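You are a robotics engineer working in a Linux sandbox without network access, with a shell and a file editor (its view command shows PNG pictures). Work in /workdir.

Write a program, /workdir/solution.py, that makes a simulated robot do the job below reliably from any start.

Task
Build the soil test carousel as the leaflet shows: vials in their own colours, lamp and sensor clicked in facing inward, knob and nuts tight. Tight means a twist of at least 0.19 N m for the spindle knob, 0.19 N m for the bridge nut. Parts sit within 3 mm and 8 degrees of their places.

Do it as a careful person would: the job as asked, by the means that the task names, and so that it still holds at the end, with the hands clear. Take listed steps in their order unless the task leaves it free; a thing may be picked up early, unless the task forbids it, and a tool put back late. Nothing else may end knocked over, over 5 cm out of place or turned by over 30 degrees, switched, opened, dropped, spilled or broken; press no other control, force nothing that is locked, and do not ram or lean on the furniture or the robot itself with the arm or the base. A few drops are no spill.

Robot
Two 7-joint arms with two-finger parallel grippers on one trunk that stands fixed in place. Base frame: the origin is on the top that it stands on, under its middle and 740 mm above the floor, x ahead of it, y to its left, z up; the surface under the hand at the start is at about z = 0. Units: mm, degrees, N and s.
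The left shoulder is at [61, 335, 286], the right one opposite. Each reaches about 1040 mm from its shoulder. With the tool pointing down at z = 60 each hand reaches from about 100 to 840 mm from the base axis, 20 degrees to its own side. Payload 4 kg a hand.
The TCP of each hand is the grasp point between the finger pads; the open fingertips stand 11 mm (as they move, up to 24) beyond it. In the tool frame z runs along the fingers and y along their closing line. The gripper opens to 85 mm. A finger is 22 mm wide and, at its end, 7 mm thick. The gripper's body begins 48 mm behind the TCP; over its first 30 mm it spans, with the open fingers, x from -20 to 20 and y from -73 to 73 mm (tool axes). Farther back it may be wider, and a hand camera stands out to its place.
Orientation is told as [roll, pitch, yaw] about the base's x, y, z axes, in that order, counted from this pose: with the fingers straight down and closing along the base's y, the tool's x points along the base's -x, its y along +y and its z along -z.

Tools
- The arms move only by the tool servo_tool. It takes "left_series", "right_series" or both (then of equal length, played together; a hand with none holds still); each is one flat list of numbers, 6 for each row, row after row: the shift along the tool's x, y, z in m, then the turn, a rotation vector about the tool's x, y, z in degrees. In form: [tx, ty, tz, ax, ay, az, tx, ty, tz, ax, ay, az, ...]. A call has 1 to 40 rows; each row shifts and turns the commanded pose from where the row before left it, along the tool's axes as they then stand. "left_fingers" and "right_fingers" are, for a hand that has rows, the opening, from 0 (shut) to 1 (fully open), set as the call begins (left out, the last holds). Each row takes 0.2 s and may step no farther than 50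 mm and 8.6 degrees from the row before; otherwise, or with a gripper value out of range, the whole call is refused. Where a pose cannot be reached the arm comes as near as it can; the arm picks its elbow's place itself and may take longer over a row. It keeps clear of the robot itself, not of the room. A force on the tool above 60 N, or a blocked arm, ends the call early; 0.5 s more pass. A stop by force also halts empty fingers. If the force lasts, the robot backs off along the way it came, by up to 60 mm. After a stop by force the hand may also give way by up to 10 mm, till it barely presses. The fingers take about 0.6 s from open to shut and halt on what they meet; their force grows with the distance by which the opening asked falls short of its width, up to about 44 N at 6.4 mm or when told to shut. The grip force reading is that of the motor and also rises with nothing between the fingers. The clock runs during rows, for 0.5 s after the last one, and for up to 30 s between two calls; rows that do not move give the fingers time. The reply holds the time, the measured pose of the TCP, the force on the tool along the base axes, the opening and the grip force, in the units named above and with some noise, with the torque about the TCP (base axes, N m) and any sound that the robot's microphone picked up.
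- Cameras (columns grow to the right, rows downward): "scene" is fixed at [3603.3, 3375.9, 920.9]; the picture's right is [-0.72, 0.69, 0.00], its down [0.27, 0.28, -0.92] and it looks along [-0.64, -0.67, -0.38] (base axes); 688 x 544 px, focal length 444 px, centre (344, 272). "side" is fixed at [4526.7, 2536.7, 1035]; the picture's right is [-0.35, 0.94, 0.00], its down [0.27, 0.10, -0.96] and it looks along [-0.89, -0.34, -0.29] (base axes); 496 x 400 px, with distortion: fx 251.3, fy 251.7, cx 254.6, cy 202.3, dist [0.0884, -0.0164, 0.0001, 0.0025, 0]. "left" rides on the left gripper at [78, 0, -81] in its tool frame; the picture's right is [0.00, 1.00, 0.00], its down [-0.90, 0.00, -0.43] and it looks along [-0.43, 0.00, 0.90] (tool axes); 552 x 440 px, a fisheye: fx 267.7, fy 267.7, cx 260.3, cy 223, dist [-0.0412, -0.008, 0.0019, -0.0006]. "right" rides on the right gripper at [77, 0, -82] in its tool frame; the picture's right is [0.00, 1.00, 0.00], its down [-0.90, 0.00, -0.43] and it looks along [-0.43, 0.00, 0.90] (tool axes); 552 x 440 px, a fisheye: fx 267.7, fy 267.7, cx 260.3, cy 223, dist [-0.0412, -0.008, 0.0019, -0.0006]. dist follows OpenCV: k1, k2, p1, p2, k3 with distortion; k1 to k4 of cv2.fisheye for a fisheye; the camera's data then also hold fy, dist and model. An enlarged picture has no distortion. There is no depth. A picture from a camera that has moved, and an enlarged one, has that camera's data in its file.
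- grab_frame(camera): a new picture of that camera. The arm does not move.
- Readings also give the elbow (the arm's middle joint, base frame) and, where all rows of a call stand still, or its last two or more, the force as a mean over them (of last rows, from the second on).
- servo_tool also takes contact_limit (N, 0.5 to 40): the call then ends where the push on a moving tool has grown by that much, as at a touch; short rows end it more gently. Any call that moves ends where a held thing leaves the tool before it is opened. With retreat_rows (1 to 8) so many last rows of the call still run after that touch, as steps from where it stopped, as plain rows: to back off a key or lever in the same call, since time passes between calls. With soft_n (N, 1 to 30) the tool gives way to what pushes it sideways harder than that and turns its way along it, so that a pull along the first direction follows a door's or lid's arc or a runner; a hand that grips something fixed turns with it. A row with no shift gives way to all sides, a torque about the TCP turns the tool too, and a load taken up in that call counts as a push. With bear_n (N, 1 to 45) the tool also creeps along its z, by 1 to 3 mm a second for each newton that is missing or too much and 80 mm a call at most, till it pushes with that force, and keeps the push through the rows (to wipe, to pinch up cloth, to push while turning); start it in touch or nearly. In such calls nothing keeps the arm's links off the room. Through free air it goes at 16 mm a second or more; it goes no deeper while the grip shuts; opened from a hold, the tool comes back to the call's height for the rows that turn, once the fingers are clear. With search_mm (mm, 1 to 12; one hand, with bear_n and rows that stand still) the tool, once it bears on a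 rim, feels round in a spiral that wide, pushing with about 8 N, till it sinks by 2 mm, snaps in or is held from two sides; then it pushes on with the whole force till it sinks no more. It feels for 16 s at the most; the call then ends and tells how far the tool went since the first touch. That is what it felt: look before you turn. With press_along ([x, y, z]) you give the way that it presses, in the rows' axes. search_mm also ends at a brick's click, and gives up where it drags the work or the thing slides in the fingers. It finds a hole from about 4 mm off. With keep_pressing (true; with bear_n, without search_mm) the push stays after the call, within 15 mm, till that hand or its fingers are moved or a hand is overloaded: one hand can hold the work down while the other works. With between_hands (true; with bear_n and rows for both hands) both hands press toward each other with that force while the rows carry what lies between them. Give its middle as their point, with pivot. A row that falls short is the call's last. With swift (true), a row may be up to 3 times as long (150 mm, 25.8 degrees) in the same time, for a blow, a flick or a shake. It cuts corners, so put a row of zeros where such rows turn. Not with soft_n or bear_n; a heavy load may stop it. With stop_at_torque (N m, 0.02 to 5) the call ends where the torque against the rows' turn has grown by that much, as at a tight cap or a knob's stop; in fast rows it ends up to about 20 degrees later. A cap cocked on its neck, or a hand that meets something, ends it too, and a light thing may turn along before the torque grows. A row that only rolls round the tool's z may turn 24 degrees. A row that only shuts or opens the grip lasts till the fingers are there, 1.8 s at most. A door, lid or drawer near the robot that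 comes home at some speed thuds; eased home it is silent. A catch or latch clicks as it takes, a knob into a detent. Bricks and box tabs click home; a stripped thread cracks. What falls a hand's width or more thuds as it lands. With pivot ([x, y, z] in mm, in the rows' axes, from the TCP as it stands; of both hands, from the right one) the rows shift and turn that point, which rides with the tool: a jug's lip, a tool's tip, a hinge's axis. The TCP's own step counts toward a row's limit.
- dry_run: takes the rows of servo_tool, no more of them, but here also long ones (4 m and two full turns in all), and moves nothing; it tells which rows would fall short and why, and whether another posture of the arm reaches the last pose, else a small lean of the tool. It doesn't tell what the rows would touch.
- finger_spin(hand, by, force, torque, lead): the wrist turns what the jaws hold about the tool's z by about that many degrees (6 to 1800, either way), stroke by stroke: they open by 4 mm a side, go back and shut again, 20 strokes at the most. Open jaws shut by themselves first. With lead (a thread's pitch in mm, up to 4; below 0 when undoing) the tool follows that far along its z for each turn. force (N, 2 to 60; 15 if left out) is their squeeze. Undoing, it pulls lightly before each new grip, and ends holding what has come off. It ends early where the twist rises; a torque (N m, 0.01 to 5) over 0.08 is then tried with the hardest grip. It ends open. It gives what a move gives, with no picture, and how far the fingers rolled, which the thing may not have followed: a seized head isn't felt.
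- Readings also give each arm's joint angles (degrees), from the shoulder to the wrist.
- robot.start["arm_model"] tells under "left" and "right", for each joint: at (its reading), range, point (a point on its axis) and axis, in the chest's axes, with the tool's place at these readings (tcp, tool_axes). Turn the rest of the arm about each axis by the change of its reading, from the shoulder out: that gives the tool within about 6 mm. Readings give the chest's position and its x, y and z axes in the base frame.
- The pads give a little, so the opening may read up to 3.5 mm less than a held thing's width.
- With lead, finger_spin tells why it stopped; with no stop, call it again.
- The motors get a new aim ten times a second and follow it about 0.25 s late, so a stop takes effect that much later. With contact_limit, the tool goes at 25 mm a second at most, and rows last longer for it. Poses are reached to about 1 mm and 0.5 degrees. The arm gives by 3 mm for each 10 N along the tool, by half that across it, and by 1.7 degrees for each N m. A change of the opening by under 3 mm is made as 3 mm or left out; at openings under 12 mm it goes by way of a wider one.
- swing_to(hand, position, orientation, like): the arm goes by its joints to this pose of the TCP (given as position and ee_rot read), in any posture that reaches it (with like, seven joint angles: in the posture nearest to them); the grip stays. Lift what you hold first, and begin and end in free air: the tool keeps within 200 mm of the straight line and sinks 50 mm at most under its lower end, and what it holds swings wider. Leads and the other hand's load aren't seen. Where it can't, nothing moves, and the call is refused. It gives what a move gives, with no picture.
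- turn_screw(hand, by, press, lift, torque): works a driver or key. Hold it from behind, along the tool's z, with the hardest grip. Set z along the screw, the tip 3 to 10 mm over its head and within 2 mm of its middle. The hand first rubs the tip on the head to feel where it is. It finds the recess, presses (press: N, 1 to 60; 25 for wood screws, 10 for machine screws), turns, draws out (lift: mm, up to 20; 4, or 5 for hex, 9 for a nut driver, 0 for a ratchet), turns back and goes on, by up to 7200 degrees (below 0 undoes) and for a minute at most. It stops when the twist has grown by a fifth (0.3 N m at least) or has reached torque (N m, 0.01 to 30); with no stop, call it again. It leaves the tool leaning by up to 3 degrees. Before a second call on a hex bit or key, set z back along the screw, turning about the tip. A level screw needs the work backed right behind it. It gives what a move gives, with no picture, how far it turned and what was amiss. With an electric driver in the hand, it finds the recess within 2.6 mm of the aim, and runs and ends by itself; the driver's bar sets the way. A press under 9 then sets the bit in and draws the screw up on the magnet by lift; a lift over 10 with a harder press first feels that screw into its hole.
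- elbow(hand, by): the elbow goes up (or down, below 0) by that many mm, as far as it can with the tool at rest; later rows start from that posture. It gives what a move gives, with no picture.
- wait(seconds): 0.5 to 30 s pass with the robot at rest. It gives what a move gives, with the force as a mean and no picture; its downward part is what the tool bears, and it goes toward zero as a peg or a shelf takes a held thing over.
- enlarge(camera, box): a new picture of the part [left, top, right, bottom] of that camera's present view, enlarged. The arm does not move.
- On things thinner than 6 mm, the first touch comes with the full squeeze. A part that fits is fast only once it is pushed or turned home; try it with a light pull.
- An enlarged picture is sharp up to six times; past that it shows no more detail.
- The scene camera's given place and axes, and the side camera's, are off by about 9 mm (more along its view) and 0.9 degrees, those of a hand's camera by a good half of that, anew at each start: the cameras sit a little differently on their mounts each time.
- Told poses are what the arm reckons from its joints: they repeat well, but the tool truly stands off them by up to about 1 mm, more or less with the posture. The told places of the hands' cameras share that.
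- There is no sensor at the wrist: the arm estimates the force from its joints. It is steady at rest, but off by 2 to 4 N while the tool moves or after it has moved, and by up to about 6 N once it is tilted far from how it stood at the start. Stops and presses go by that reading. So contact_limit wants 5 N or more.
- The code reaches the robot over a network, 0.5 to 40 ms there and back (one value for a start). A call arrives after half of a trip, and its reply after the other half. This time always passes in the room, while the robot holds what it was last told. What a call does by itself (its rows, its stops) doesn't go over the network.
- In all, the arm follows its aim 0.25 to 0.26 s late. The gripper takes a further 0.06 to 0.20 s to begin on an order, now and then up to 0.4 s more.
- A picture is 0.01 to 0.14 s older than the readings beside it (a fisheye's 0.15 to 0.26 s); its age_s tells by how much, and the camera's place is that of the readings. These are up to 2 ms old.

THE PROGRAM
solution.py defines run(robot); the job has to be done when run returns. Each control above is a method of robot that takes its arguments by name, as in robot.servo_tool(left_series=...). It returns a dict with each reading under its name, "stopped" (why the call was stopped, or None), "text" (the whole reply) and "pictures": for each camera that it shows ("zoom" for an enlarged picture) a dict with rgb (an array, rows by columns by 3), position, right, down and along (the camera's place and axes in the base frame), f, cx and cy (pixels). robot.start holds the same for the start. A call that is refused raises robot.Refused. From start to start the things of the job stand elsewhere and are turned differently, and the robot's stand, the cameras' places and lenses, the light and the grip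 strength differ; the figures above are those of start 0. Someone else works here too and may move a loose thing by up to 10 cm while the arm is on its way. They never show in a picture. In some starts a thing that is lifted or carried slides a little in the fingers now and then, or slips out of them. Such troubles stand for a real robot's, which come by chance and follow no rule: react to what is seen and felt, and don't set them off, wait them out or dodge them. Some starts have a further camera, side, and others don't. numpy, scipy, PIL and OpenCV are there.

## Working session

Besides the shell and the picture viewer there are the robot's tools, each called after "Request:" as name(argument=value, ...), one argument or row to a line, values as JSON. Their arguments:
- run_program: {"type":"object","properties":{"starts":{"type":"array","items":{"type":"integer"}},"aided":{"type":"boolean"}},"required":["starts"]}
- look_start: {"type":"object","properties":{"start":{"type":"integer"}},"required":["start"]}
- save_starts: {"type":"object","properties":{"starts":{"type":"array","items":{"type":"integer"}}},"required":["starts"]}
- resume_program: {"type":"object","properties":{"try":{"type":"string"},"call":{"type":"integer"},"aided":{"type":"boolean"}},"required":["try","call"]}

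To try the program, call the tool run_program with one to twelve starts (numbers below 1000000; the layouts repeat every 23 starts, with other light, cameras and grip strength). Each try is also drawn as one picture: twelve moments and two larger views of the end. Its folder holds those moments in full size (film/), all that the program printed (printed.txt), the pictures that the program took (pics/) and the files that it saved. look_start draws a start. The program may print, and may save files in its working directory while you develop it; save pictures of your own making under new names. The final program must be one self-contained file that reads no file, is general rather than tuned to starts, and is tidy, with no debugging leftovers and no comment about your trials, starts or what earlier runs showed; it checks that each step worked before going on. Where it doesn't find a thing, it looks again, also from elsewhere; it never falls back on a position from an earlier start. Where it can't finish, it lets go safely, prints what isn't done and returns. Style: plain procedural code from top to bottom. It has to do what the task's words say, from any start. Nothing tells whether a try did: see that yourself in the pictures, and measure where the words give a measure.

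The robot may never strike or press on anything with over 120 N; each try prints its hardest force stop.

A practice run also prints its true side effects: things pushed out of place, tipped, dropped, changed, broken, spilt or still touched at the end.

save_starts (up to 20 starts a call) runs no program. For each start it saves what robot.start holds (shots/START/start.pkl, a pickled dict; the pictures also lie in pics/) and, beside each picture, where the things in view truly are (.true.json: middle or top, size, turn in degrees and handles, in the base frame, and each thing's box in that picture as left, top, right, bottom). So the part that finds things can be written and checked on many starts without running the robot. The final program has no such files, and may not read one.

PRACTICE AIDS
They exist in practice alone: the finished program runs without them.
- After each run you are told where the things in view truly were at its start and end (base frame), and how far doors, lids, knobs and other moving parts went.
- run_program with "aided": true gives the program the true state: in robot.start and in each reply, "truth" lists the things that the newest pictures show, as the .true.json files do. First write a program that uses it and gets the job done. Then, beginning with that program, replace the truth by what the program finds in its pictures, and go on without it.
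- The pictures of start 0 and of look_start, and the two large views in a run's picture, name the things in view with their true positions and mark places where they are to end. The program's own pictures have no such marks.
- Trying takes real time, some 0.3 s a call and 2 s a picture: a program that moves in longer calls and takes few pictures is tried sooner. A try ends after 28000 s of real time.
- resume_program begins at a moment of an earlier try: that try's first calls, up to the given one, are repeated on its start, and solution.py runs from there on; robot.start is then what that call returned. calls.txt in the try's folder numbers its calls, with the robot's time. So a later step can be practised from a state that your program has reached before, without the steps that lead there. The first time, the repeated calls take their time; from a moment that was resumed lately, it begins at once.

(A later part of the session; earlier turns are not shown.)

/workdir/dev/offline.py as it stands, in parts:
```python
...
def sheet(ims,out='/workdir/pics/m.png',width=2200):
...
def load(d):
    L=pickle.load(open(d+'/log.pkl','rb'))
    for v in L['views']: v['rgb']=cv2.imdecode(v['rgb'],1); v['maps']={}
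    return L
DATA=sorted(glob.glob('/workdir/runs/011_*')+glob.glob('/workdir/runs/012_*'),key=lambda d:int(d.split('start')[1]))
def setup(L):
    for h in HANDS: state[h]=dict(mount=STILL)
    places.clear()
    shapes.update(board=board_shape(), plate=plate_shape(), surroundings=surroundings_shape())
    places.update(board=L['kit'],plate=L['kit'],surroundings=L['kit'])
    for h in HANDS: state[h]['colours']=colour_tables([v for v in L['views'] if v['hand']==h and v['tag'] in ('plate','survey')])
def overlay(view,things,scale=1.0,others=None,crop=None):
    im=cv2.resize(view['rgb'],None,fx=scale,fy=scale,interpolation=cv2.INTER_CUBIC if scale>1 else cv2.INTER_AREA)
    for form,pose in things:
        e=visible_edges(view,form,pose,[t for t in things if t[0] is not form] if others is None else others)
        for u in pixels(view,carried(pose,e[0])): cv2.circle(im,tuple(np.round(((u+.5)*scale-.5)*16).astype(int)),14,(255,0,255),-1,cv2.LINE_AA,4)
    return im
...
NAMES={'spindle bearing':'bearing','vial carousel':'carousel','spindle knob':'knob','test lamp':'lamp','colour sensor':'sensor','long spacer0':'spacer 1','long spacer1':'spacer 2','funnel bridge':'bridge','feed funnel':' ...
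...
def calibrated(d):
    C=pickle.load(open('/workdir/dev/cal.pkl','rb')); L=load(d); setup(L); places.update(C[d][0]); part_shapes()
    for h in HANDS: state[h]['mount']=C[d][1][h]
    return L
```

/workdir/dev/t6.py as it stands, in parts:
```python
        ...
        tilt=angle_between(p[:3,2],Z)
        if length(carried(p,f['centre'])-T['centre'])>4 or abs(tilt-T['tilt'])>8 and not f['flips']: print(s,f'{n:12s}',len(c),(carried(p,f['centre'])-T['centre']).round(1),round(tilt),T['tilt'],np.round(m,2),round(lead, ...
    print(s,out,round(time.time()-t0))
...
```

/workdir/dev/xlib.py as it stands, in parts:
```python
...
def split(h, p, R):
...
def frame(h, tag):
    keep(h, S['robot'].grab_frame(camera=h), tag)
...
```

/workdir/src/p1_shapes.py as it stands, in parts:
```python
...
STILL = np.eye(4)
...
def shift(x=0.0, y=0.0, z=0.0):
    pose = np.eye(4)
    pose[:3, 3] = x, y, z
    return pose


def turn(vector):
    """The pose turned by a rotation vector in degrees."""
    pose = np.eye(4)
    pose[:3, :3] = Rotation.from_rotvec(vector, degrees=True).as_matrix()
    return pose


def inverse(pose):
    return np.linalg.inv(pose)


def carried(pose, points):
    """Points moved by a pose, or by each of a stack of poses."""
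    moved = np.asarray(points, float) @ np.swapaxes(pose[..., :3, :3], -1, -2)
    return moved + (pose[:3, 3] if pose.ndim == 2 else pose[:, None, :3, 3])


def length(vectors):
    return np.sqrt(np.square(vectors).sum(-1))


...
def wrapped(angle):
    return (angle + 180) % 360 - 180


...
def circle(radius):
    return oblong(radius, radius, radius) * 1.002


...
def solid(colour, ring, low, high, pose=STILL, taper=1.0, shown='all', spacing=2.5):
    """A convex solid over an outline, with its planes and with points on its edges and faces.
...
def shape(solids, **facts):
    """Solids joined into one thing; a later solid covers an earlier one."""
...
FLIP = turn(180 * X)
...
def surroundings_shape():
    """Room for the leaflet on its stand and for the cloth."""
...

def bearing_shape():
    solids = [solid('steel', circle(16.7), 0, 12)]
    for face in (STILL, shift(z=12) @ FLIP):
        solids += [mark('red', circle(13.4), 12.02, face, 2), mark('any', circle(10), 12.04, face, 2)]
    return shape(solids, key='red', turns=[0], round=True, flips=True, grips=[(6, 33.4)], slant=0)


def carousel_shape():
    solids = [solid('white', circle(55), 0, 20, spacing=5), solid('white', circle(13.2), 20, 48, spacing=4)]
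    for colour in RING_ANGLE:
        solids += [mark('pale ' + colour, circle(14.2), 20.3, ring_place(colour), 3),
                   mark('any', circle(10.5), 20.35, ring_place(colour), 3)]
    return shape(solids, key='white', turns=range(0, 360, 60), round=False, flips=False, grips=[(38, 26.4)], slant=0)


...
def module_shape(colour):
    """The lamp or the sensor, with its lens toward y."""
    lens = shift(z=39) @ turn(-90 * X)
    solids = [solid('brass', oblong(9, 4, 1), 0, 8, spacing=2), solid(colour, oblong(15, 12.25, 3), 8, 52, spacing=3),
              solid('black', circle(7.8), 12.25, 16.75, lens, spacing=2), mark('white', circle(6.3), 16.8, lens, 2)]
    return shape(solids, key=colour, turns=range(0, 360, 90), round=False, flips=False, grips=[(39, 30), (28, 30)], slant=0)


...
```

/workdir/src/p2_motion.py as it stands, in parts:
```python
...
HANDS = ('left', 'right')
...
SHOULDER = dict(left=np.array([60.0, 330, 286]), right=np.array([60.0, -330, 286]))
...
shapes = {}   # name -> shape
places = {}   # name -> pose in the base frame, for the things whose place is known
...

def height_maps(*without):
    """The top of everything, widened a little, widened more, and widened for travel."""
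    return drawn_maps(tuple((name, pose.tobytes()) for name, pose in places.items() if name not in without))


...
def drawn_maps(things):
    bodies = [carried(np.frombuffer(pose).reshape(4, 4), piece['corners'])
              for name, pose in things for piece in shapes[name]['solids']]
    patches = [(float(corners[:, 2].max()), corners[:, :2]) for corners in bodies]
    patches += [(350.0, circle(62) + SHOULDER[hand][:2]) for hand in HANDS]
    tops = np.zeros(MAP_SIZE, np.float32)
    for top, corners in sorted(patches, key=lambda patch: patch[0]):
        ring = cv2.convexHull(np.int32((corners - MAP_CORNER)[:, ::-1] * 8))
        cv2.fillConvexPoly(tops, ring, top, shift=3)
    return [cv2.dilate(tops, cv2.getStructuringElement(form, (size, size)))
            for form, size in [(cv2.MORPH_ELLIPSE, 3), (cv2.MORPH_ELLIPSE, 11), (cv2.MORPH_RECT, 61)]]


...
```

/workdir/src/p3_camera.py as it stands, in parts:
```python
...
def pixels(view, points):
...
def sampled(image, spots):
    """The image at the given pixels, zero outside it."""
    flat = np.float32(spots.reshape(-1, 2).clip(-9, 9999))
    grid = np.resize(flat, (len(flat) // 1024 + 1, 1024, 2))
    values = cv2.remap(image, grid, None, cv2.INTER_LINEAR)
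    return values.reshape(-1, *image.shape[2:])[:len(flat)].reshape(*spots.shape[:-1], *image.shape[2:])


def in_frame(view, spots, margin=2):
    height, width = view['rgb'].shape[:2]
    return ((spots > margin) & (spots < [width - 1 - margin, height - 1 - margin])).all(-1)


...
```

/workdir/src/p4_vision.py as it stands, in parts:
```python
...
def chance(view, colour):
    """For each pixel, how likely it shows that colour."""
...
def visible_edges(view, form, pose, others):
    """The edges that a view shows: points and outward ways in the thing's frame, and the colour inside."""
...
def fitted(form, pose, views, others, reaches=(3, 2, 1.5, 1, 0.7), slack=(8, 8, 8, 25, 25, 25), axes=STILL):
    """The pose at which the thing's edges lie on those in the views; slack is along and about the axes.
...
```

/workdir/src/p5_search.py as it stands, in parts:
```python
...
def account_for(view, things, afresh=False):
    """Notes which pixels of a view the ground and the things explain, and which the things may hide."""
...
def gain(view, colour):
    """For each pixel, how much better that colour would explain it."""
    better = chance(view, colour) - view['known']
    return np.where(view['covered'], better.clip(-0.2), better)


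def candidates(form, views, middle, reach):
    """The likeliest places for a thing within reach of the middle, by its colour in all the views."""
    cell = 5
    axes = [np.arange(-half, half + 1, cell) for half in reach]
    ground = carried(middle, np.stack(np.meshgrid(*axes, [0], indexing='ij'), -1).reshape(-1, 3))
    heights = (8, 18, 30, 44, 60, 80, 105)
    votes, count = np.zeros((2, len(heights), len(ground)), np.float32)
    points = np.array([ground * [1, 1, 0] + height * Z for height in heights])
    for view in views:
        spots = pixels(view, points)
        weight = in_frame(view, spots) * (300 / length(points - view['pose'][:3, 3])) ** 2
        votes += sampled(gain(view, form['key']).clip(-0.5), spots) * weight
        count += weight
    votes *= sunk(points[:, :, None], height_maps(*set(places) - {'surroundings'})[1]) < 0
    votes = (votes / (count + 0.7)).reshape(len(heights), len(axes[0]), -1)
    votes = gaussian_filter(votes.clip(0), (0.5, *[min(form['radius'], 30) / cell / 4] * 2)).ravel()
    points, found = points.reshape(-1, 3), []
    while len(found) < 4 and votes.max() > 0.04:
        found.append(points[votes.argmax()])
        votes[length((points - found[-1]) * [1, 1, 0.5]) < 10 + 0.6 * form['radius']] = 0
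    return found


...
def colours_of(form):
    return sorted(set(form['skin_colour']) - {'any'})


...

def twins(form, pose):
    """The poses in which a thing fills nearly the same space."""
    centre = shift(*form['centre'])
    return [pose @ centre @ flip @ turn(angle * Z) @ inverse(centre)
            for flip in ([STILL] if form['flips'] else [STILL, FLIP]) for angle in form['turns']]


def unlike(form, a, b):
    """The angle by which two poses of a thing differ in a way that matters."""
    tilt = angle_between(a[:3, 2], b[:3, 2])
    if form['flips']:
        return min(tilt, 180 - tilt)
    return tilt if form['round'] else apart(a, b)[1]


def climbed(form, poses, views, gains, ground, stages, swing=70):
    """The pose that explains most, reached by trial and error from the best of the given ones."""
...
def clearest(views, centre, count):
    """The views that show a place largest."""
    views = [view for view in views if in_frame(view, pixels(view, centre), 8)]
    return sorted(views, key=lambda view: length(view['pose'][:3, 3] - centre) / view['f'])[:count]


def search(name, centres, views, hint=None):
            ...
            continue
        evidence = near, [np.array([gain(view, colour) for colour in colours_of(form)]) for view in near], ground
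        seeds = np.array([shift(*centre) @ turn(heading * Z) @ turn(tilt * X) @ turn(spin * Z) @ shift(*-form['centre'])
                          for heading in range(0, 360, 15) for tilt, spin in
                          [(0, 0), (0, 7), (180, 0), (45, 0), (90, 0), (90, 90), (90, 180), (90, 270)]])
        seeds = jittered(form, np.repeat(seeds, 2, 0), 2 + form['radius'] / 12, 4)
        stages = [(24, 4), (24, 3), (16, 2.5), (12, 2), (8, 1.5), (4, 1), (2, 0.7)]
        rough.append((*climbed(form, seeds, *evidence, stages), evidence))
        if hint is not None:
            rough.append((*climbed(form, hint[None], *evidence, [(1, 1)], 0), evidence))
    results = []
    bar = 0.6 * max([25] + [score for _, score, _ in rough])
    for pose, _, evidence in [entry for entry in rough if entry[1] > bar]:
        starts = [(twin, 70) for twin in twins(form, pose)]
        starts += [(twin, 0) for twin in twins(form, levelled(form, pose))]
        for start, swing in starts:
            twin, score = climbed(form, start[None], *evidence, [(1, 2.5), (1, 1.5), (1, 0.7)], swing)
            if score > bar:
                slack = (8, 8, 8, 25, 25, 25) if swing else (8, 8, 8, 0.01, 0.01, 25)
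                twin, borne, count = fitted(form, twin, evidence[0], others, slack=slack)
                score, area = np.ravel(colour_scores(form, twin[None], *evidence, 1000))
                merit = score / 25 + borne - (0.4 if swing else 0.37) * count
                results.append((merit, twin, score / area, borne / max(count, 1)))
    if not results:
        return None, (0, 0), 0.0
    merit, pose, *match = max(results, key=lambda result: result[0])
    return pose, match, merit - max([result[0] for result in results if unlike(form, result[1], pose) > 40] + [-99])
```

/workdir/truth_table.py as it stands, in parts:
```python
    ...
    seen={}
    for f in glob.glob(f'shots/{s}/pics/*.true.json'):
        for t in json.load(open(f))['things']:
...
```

View /workdir/pics/m.png

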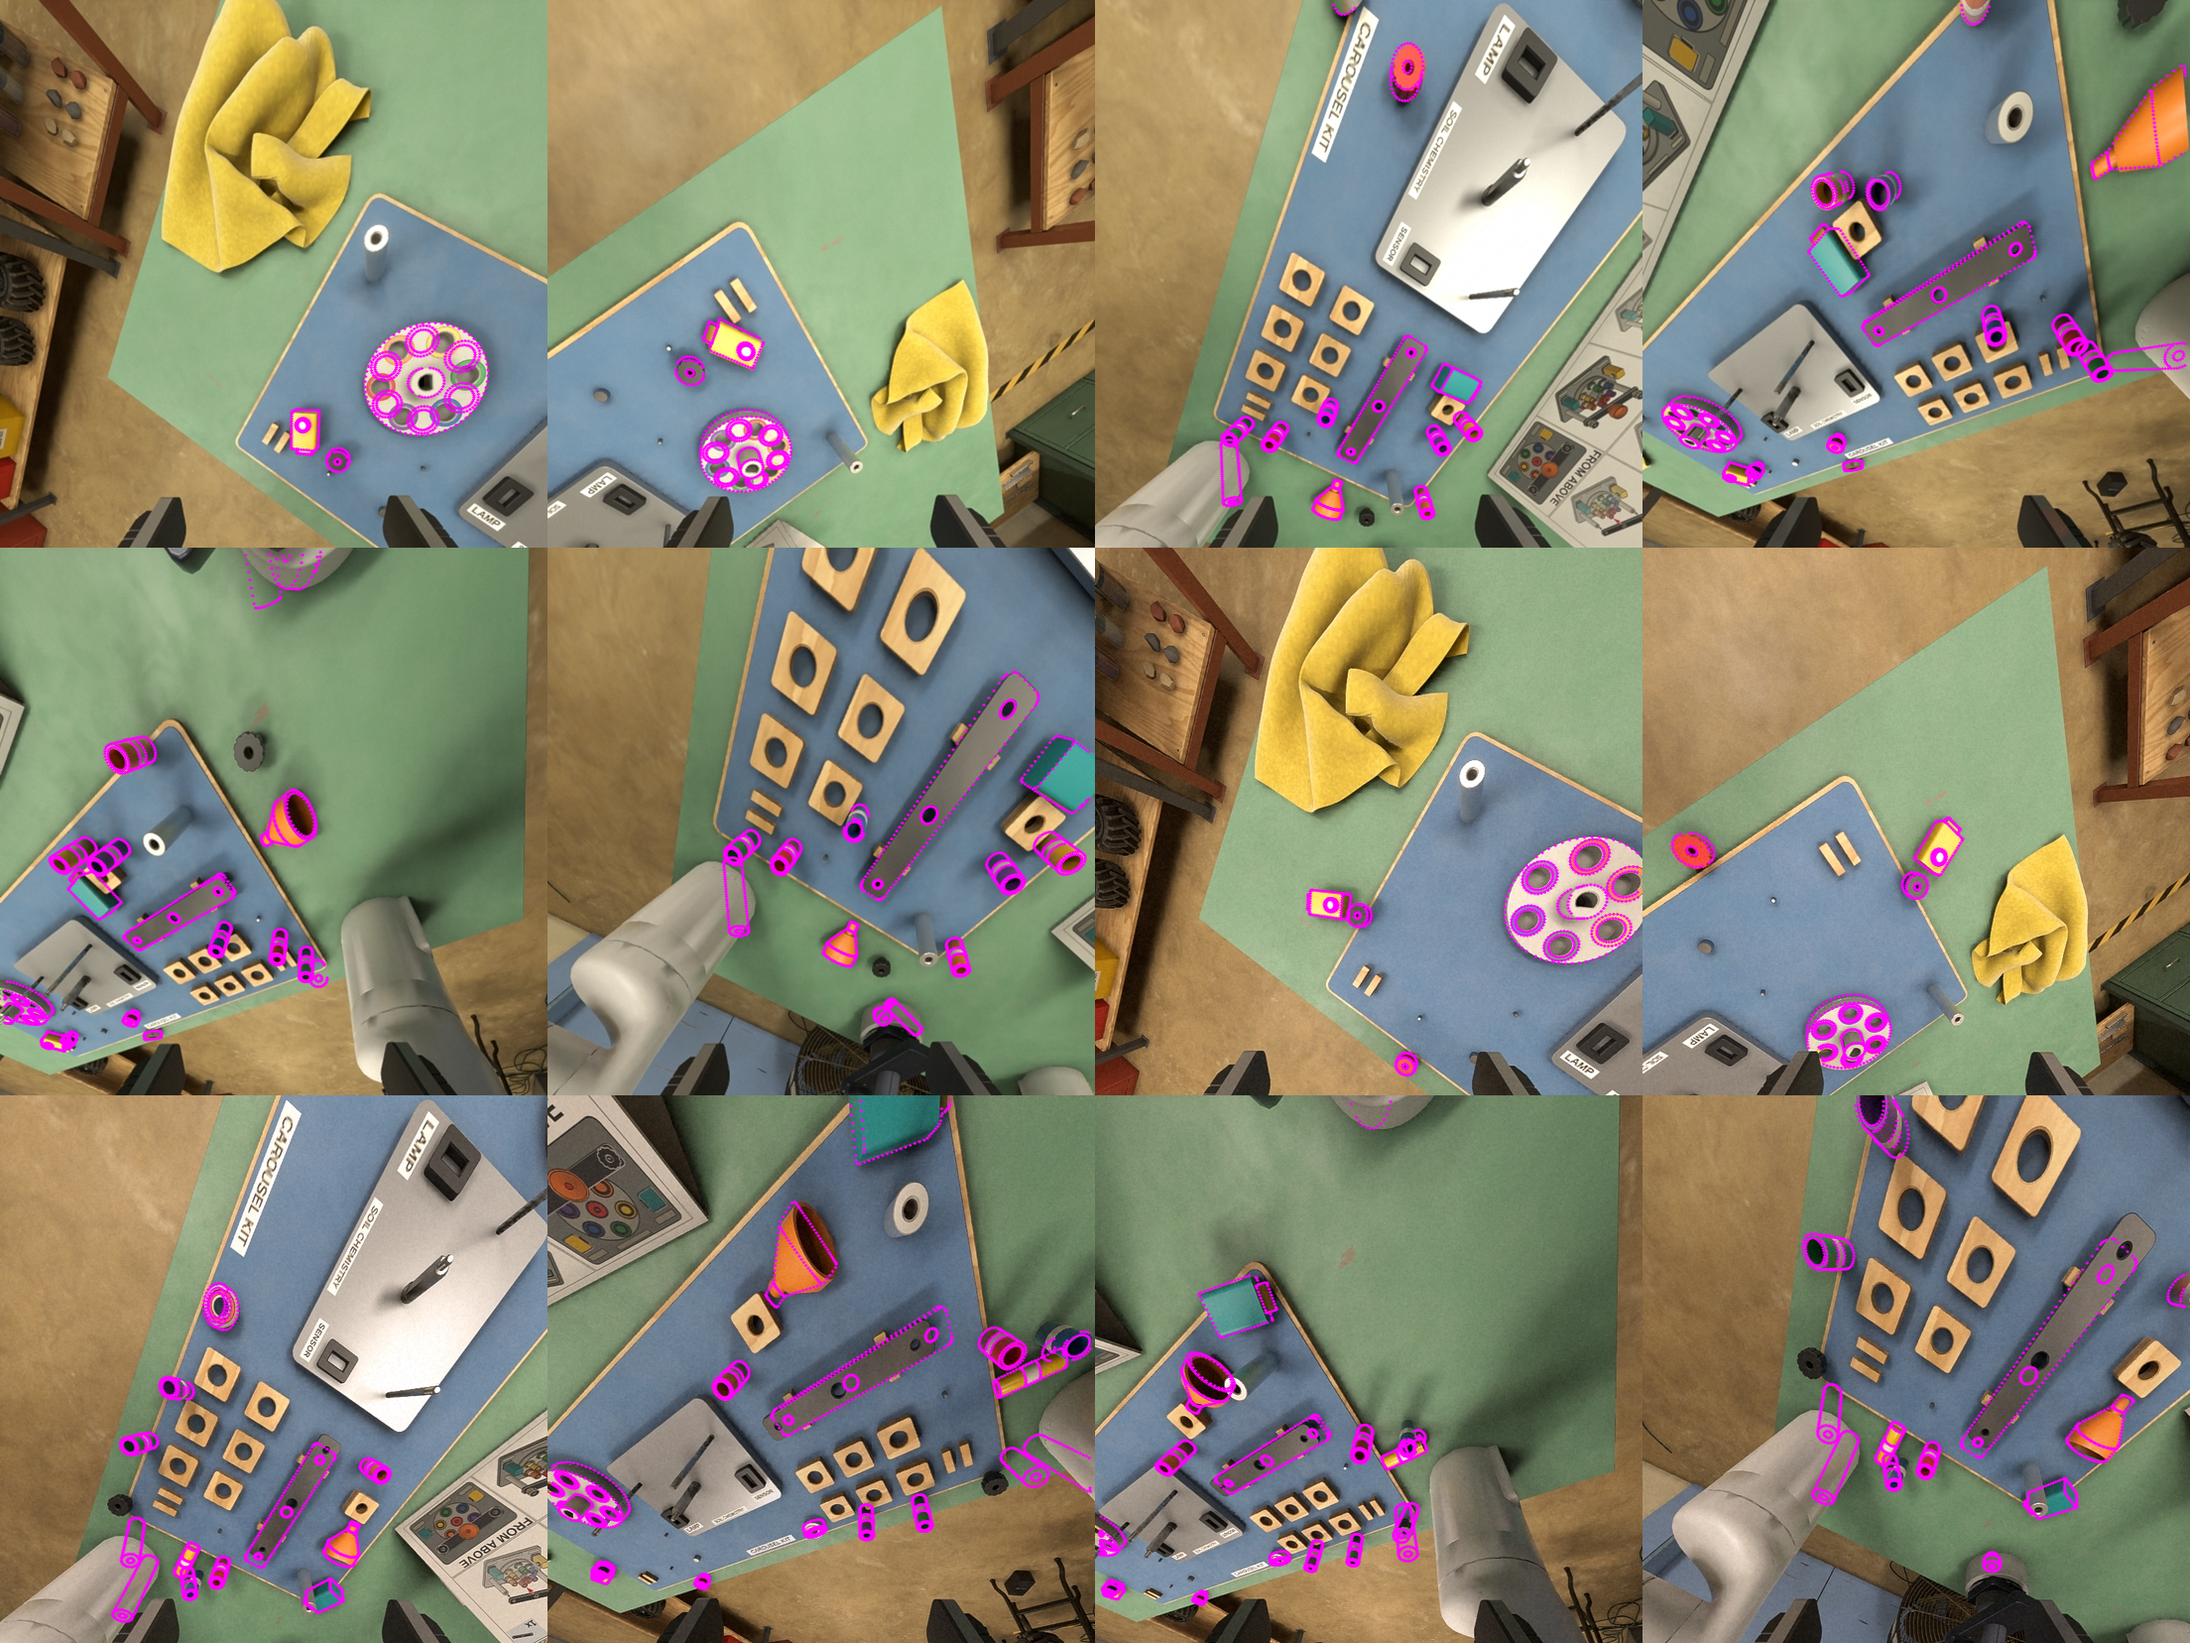

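```bash
cd /workdir && cat > dev/t11.py <<'EOF'
exec(open('/workdir/dev/offline.py').read())
L=calibrated([d for d in DATA if d.endswith('start13')][0])
f=shape([solid('white',circle(48),0,280,shift(60,330)),solid('white',circle(48),0,280,shift(60,-330)),solid('white',circle(40),0,40,shift(0,0))])
V=[v for v in L['views'] if v['tag']=='survey']
ims=[overlay(v,[(f,STILL)],1,[]) for v in V[-2:]]
a=cv2.imread('shots/13/pics/'+[x for x in os.listdir('shots/13/pics') if x.endswith('scene.png')][0])[...,::-1]
ims.append(cv2.resize(a[130:310,250:430],None,fx=3,fy=3,interpolation=cv2.INTER_CUBIC))
sheet(ims,width=1660)
EOF
python dev/t11.py
```

```text
(no output)
```

View /workdir/pics/m.png

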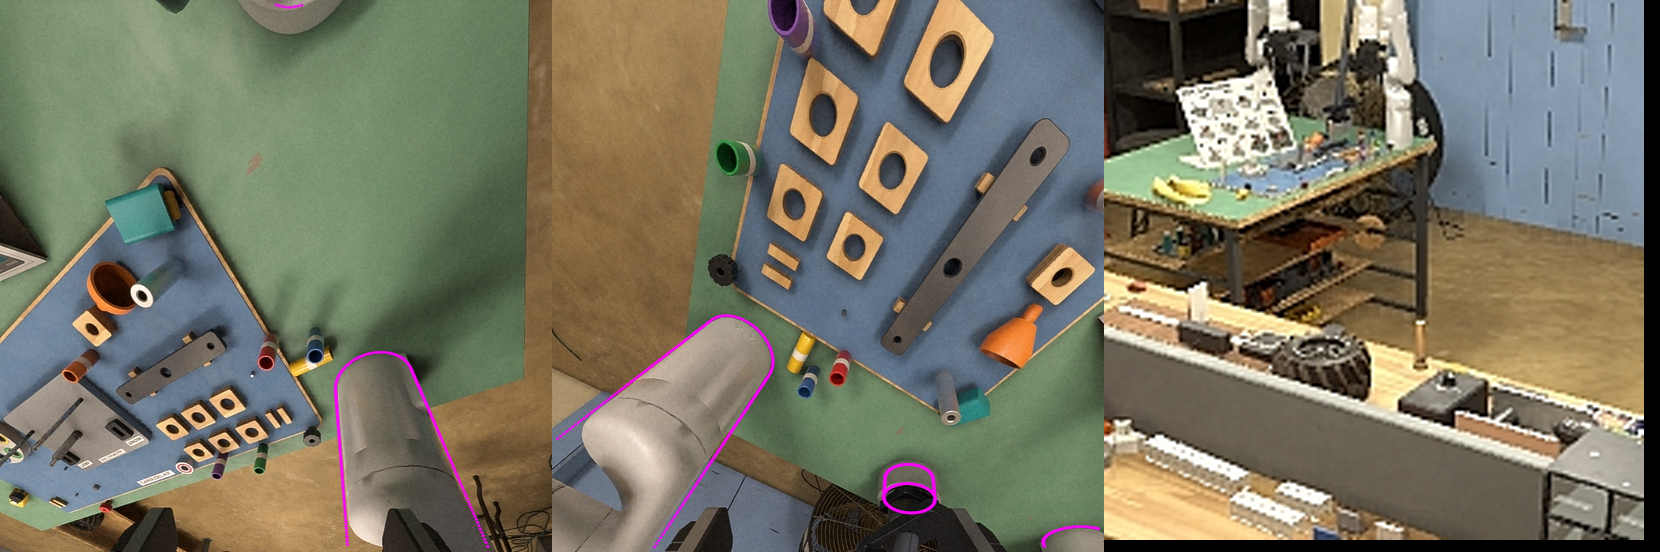

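```bash
cd /workdir && python - <<'EOF'
import glob,json,numpy as np
for s in range(23):
    T={}
    for f in glob.glob(f'shots/{s}/pics/*.true.json'):
        for t in json.load(open(f))['things']: T[t['name'],tuple(t['centre'])]=t
    for (n,c),t in T.items():
        d=[np.hypot(c[0]-x,c[1]-y) for x,y in((0,0),(60,330),(60,-330))]
        if min(d)<135: print(s,n,c,t['tilt'],np.round(d))
p=open('/workdir/src/p1_shapes.py').read()
p=p.replace('''def bearing_shape():''','''def robot_shape():
    """The trunk and the columns of the arms, in the base frame."""
    return shape([solid('white', circle(radius), 0, 360, shift(x, y), shown='none', spacing=200)
                  for x, y, radius in [(0, 0, 60), (60, 330, 50), (60, -330, 50)]])


def bearing_shape():''')
p=p.replace("turns=[0]","sides=1").replace("turns=range(0, 360, 60)","sides=1").replace("turns=range(0, 360, 90)","sides=4")
open('/workdir/src/p1_shapes.py','w').write(p)
p=open('/workdir/src/p2_motion.py').read()
p=p.replace("""    patches += [(350.0, circle(62) + SHOULDER[hand][:2]) for hand in HANDS]
""","")
p=p.replace("def height_maps(*without):","""def height_maps(*without):""")
open('/workdir/src/p2_motion.py','w').write(p)
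p=open('/workdir/src/p5_search.py').read()
p=p.replace("set(places) - {'surroundings'}","set(places) - {'surroundings', 'robot'}")
a=p.index("def twins("); b=p.index("def unlike(")
p=p[:a]+'''def twins(form, pose):
    """The poses in which a thing fills nearly the same space, in a group for each side that may be up."""
    centre, sector = shift(*form['centre']), 360 // form['sides']
    return [np.array([pose @ centre @ flip @ turn((angle + spin) * Z) @ inverse(centre)
                      for spin in ([0] if form['round'] else range(-sector // 2, sector // 2, 5))])
            for flip in ([STILL] if form['flips'] else [STILL, FLIP]) for angle in range(0, 360, sector)]


'''+p[b:]
p=p.replace("climbed(form, start[None],","climbed(form, start,")
p=p.replace("fitted(form, twin, evidence[0], others, slack=slack)","fitted(form, twin, evidence[0], others, reaches, slack)")
p=p.replace("    results = []\n","    results = []\n    reaches = [reach for reach in (12, 8, 6, 4.5) if reach < form['radius'] / 6] + [3, 2, 1.5, 1, 0.7]\n")
p=p.replace("""        if hint is not None:
            rough.append((*climbed(form, hint[None], *evidence, [(1, 1)], 0), evidence))
""","""        if hint is not None and centre is centres[0]:
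            rough.append((*climbed(form, hint[None], *evidence, [(1, 1)], 0), evidence))
""")
open('/workdir/src/p5_search.py','w').write(p)
p=open('/workdir/dev/offline.py').read()
p=p.replace("surroundings=surroundings_shape())","surroundings=surroundings_shape(), robot=robot_shape())").replace("    places.update(board=L['kit'],","    places.update(robot=STILL,board=L['kit'],")
open('/workdir/dev/offline.py','w').write(p)
p=open('/workdir/dev/t6.py').read()
p=p.replace("        if length(carried(p,f['centre'])-T['centre'])>4 or","        yaw=wrapped(np.degrees(np.arctan2(p[1,0],p[0,0]))-T.get('yaw',0)+90)\n        if n=='carousel' and abs(yaw)>3: print('yaw',yaw)\n        if 'nut' in n and m[1]>.5 and length(carried(p,f['centre'])-T['centre'])>50: continue\n        if length(carried(p,f['centre'])-T['centre'])>5 or")
open('/workdir/dev/t6.py','w').write(p)
EOF
(python dev/t6.py 0 1 2 3 4 5 7 > /tmp/a.txt & python dev/t6.py 8 10 12 13 14 19 20 >/tmp/b.txt; wait; cat /tmp/a.txt /tmp/b.txt)
```

```text
0 colour sensor (112.0, 264.0, 15.0) 90 [287.  84. 596.]
2 yellow vial (171.0, 388.0, 9.0) 89 [424. 125. 727.]
10 green vial (144.0, 387.0, 9.0) 89 [413. 102. 722.]
10 colour sensor (102.0, 234.0, 13.0) 78 [255. 105. 566.]
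13 yellow vial (114.0, 256.0, 9.0) 89 [280.  92. 588.]
13 blue vial (96.0, 231.0, 26.0) 0 [250. 105. 562.]
20 red vial (174.0, 271.0, 37.0) 0 [322. 128. 612.]
20 green vial (157.0, 315.0, 37.0) 0 [352.  98. 652.]
0 sensor       4 [-4.7  2.5 -1.8] 90 90 [0.63 0.63] 23.9 0.3 2.8
0 [] 29
1 [] 29
2 bridge       4 [ 8.2  0.4 -1.5] 180 0 [0.65 0.35] 198.8 0.3 1.6
2 [] 31
3 [] 29
yaw 149.0313339279436
4 sensor       4 [-3.  -0.1 -4.4] 28 29 [0.6  0.64] 24.6 0.3 3.1
4 bearing      4 [  38.4 -222.2    9.7] 0 0 [0.11 0.44] 108.3 0.2 1.1
4 [] 31
5 [] 28
yaw -24.680425754575992
7 green vial   2 [ 0.9  3.7 -4. ] 0 0 [0.19 0.64] 7.1 0.3 0.9
7 [] 31
8 lamp         4 [-5.1  6.4 10.9] 35 90 [0.29 0.39] 0.0 0.2 2.7
8 [] 29
10 [] 30
yaw -32.94900246367135
12 [] 31
yaw -33.72698510849119
13 blue vial    4 [ 7.  11.3  4.6] 51 0 [-0.04  0.33] 91.1 0.3 0.8
13 bearing      4 [ 297.  -246.5   10.4] 0 0 [0.04 0.46] 107.5 0.2 1.1
13 [] 31
14 funnel       4 [-3.4  5.  -4.1] 0 0 [0.46 0.51] 31.2 0.3 1.2
14 lamp         4 [ 0.4  1.2 -6.8] 90 90 [0.32 0.63] 14.7 0.3 3.9
14 bridge       4 [-1.6 32.  -3.8] 0 0 [0.44 0.32] 162.9 0.2 1.5
14 nut 1        4 [576.  -42.3  28.7] 40 0 [0.46 0.32] 0.6 0.2 1.4
14 [] 34
19 [] 29
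20 [] 31
```

```bash
cd /workdir && cat > dev/t12.py <<'EOF'
exec(open('/workdir/dev/offline.py').read())
ims=[]
for a in sys.argv[1:]:
    s,n=a.split(':'); L=calibrated([d for d in DATA if d.endswith(f'start{s}')][0]); P=pickle.load(open(f'dev/survey{s}.pkl','rb'))
    V=[v for v in L['views'] if v['tag'] in('survey','plate')]; f=shapes[n]
    c=np.array([t for k,t in L['truth'].items() if NAMES.get(k)==n][0]['centre'])
    for v in clearest(V,c,3):
        account_for(v,[(shapes[k],p) for k,p in P.items() if k!=n],True)
        u=pixels(v,c); r=(f['radius']+12)*v['f']/length(v['pose'][:3,3]-c); k=180/r
        M=np.float32([[k,0,180-k*u[0]],[0,k,180-k*u[1]]]); im=cv2.warpAffine(v['rgb'],M,(360,360),flags=cv2.INTER_CUBIC)
        for q in pixels(v,carried(P[n],visible_edges(v,f,P[n],[])[0])): cv2.circle(im,tuple((M@[*q,1]).round().astype(int)),1,(255,0,255),-1)
        G=[gain(v,col) for col in ([f['key']] if n!='carousel' else [c for c in colours_of(f) if 'pale' in c])]
        g=np.uint8((np.max(G,0)+1)*127.5)
        ims+=[im,np.dstack([cv2.warpAffine(g,M,(360,360))]*3)]
sheet(ims,width=2160)
EOF
python dev/t12.py 2:bridge 4:bearing 4:carousel 8:lamp "13:blue vial" 14:bridge
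```

```text
(no output)
```

View /workdir/pics/m.png

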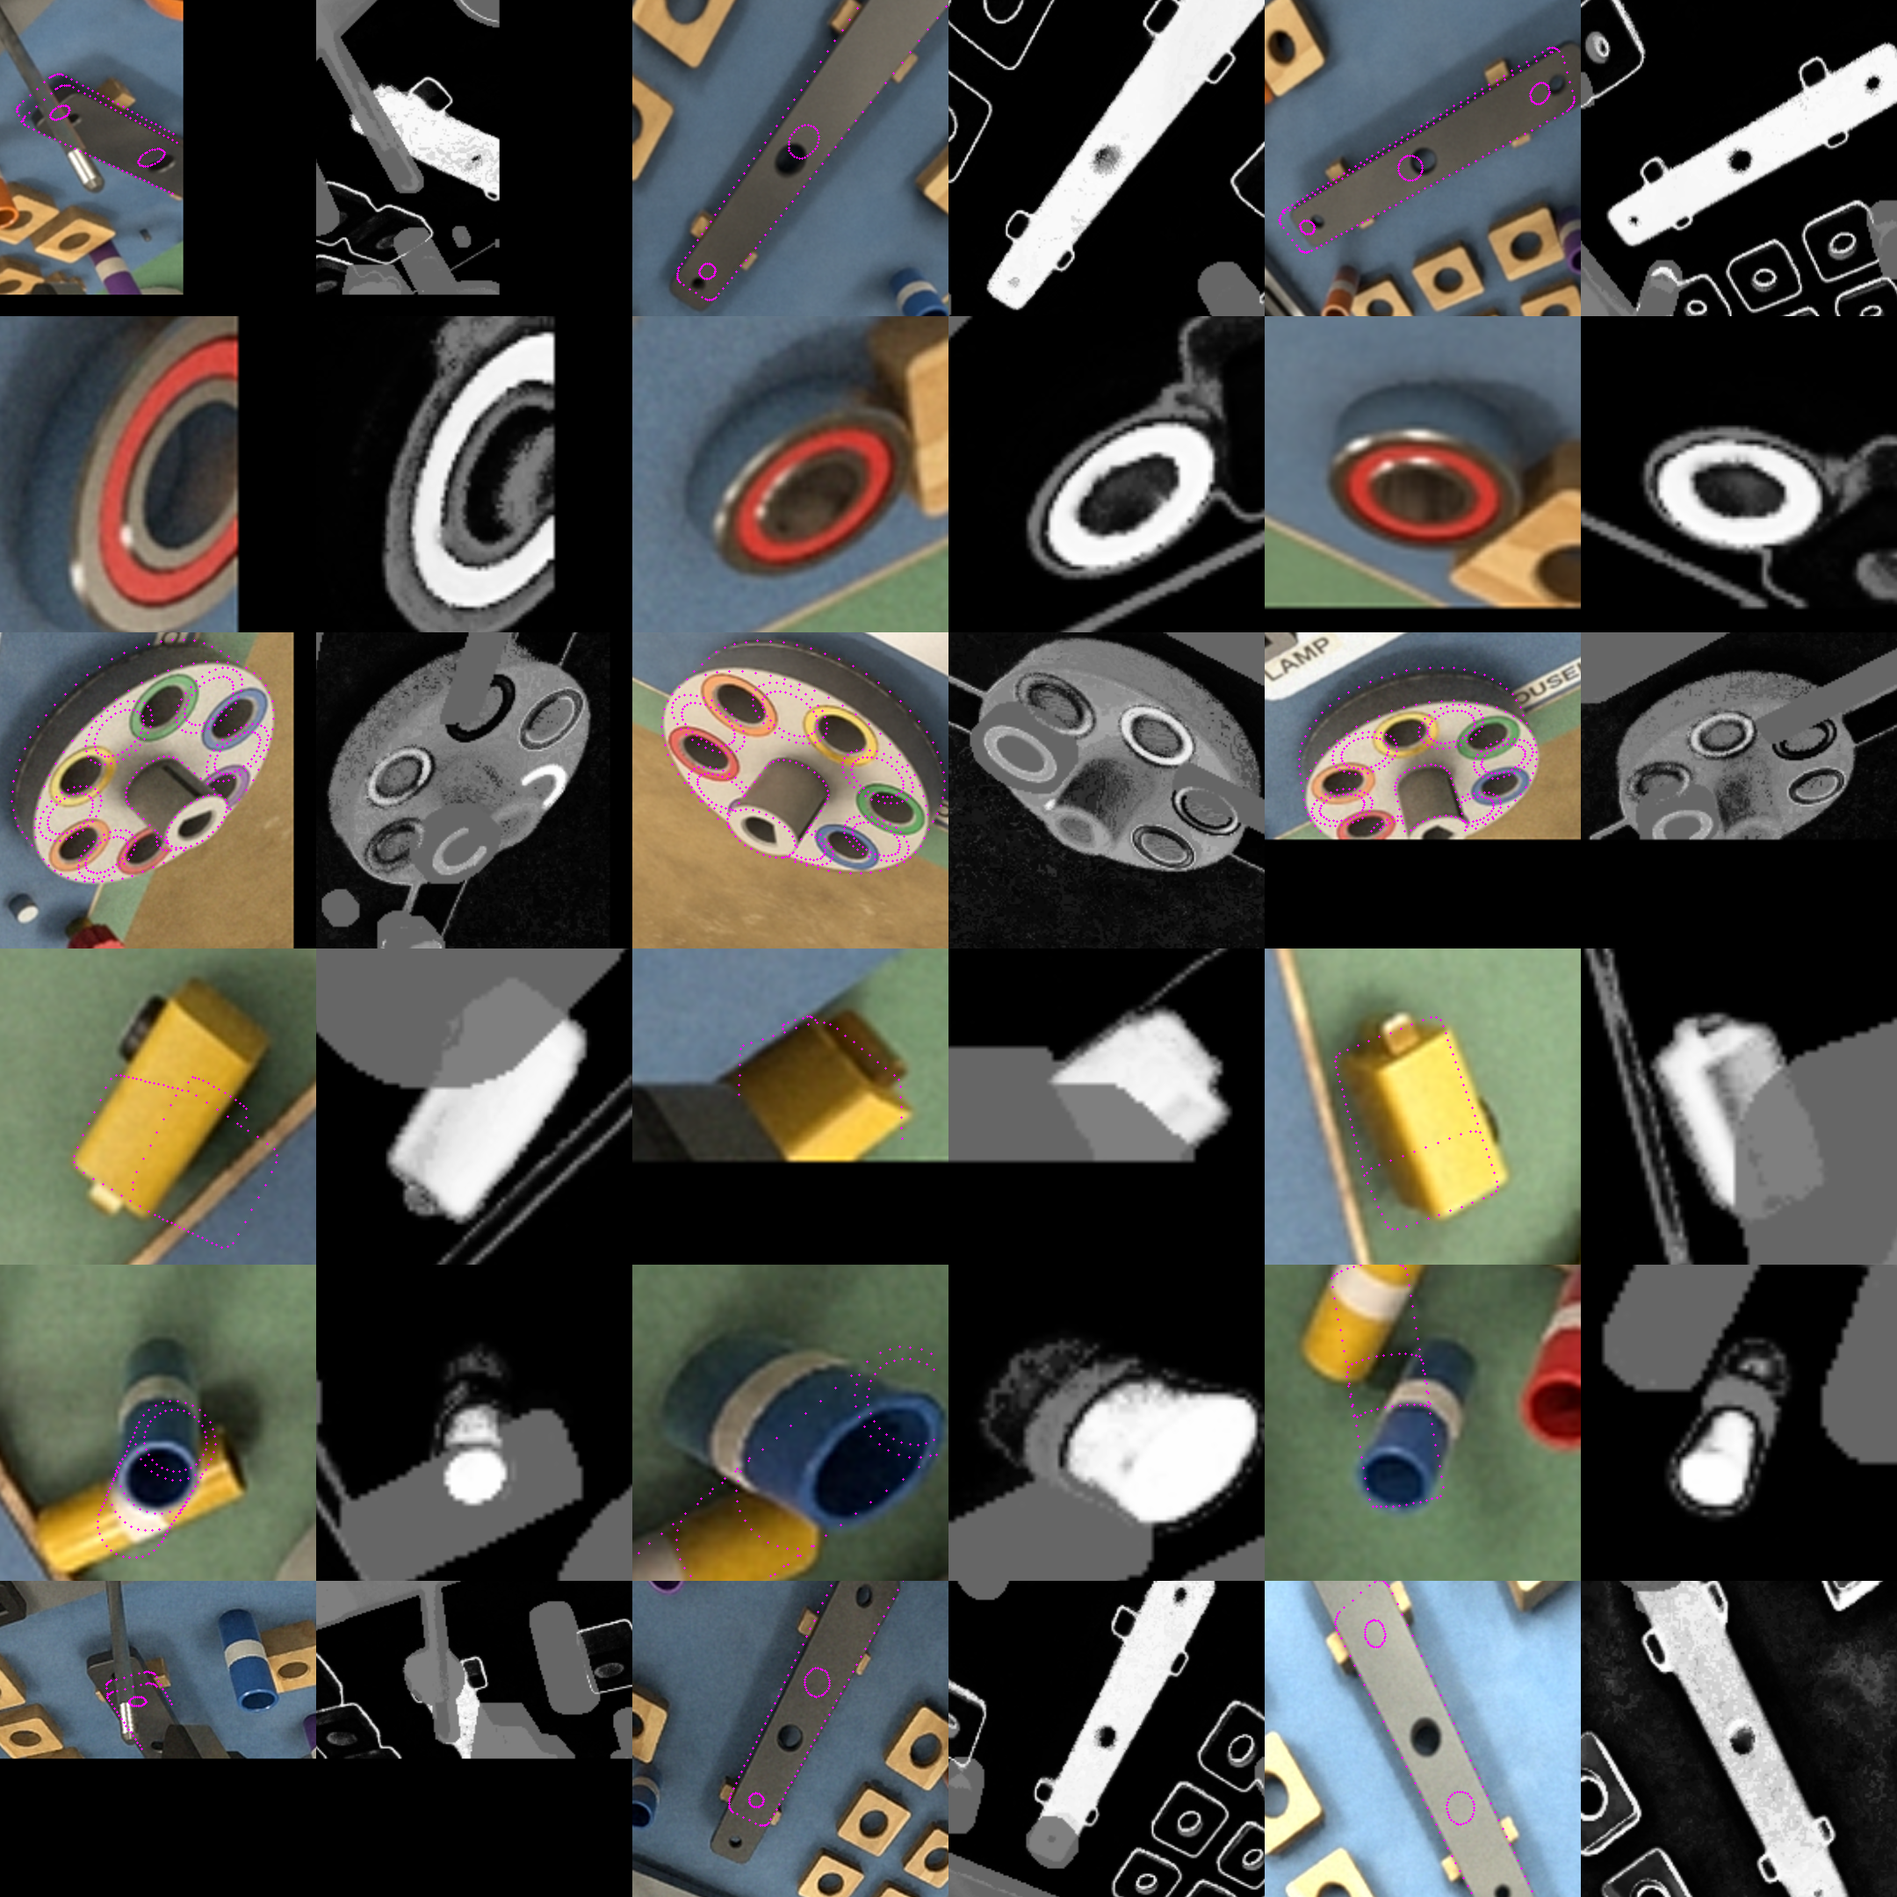

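```bash
cd /workdir && cat > dev/t13.py <<'EOF'
exec(open('/workdir/dev/offline.py').read())
for s in (5,20,1,12,3):
    L=calibrated([d for d in DATA if d.endswith(f'start{s}')][0])
    xs,ys=np.arange(-300,60,3),np.arange(-700,-360,3)
    for z in (2,15,25,35,45):
        G=np.stack([*np.meshgrid(xs,ys,indexing='ij'),np.full((len(xs),len(ys)),z)],-1); P=carried(places['board'],G); a=n=0
        for v in L['views']:
            if v['tag']=='survey': u=pixels(v,P); a=a+sampled(np.maximum(chance(v,'table'),0),u); n=n+in_frame(v,u); y=sampled(chance(v,'yellow'),u); b=y if v is [w for w in L['views'] if w['tag']=='survey'][0] else b+y
        m=np.uint8((a<.5)&(b>0.6*n)&(n>=2)); k,lab,st,_=cv2.connectedComponentsWithStats(m)
        if k<2: continue
        q=G[lab==1+st[1:,4].argmax()][:,:2]
        if z in(2,25,45): print(s,z,len(q)*9,cv2.approxPolyDP(cv2.convexHull(np.float32(q)),6,True)[:,0].astype(int).tolist())
EOF
python dev/t13.py
```

```text
5 2 22041 [[-15, -574], [-24, -478], [-87, -400], [-132, -388], [-210, -415], [-246, -586], [-204, -598], [-57, -586]]
5 25 17082 [[-24, -457], [-78, -394], [-123, -388], [-186, -403], [-228, -553], [-192, -568], [-99, -574]]
5 45 9837 [[-90, -550], [-99, -475], [-138, -421], [-165, -406], [-186, -445], [-210, -520], [-207, -535], [-186, -544]]
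20 2 34227 [[-9, -520], [-21, -478], [-102, -391], [-138, -388], [-210, -412], [-231, -478], [-237, -547], [-228, -577], [-120, -598], [-18, -577], [-9, -559]]
20 25 28287 [[-12, -541], [-21, -457], [-78, -391], [-117, -379], [-192, -403], [-213, -460], [-222, -520], [-213, -556], [-111, -577]]
20 45 22563 [[-21, -445], [-78, -379], [-99, -373], [-168, -394], [-207, -508], [-201, -538], [-123, -553], [-39, -541], [-21, -511]]
1 2 32562 [[-15, -574], [-9, -535], [-21, -478], [-84, -403], [-138, -388], [-213, -415], [-240, -532], [-147, -592], [-36, -583]]
1 25 28242 [[-6, -493], [-21, -460], [-75, -397], [-126, -385], [-192, -403], [-213, -457], [-222, -523], [-159, -568], [-105, -574], [-12, -550]]
1 45 23238 [[0, -487], [-66, -394], [-111, -385], [-174, -403], [-195, -451], [-207, -514], [-156, -547], [-108, -553], [-9, -529]]
12 2 33597 [[-12, -499], [-84, -397], [-129, -388], [-207, -409], [-231, -487], [-240, -553], [-225, -574], [-147, -592], [-27, -580], [-12, -571]]
12 25 28233 [[-15, -478], [-81, -400], [-114, -394], [-192, -409], [-213, -454], [-225, -529], [-207, -562], [-99, -574], [-36, -565], [-15, -553]]
12 45 20457 [[-18, -478], [-75, -409], [-114, -400], [-180, -415], [-210, -514], [-192, -541], [-57, -550], [-18, -523]]
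3 2 25110 [[-9, -571], [-9, -487], [-87, -394], [-138, -388], [-213, -415], [-234, -475], [-228, -514], [-69, -586], [-30, -583]]
3 25 20529 [[-15, -556], [-18, -469], [-81, -394], [-135, -385], [-192, -400], [-213, -457], [-210, -490], [-75, -568]]
3 45 16236 [[-21, -538], [-27, -460], [-84, -394], [-123, -388], [-174, -409], [-195, -442], [-192, -472], [-81, -553]]
```

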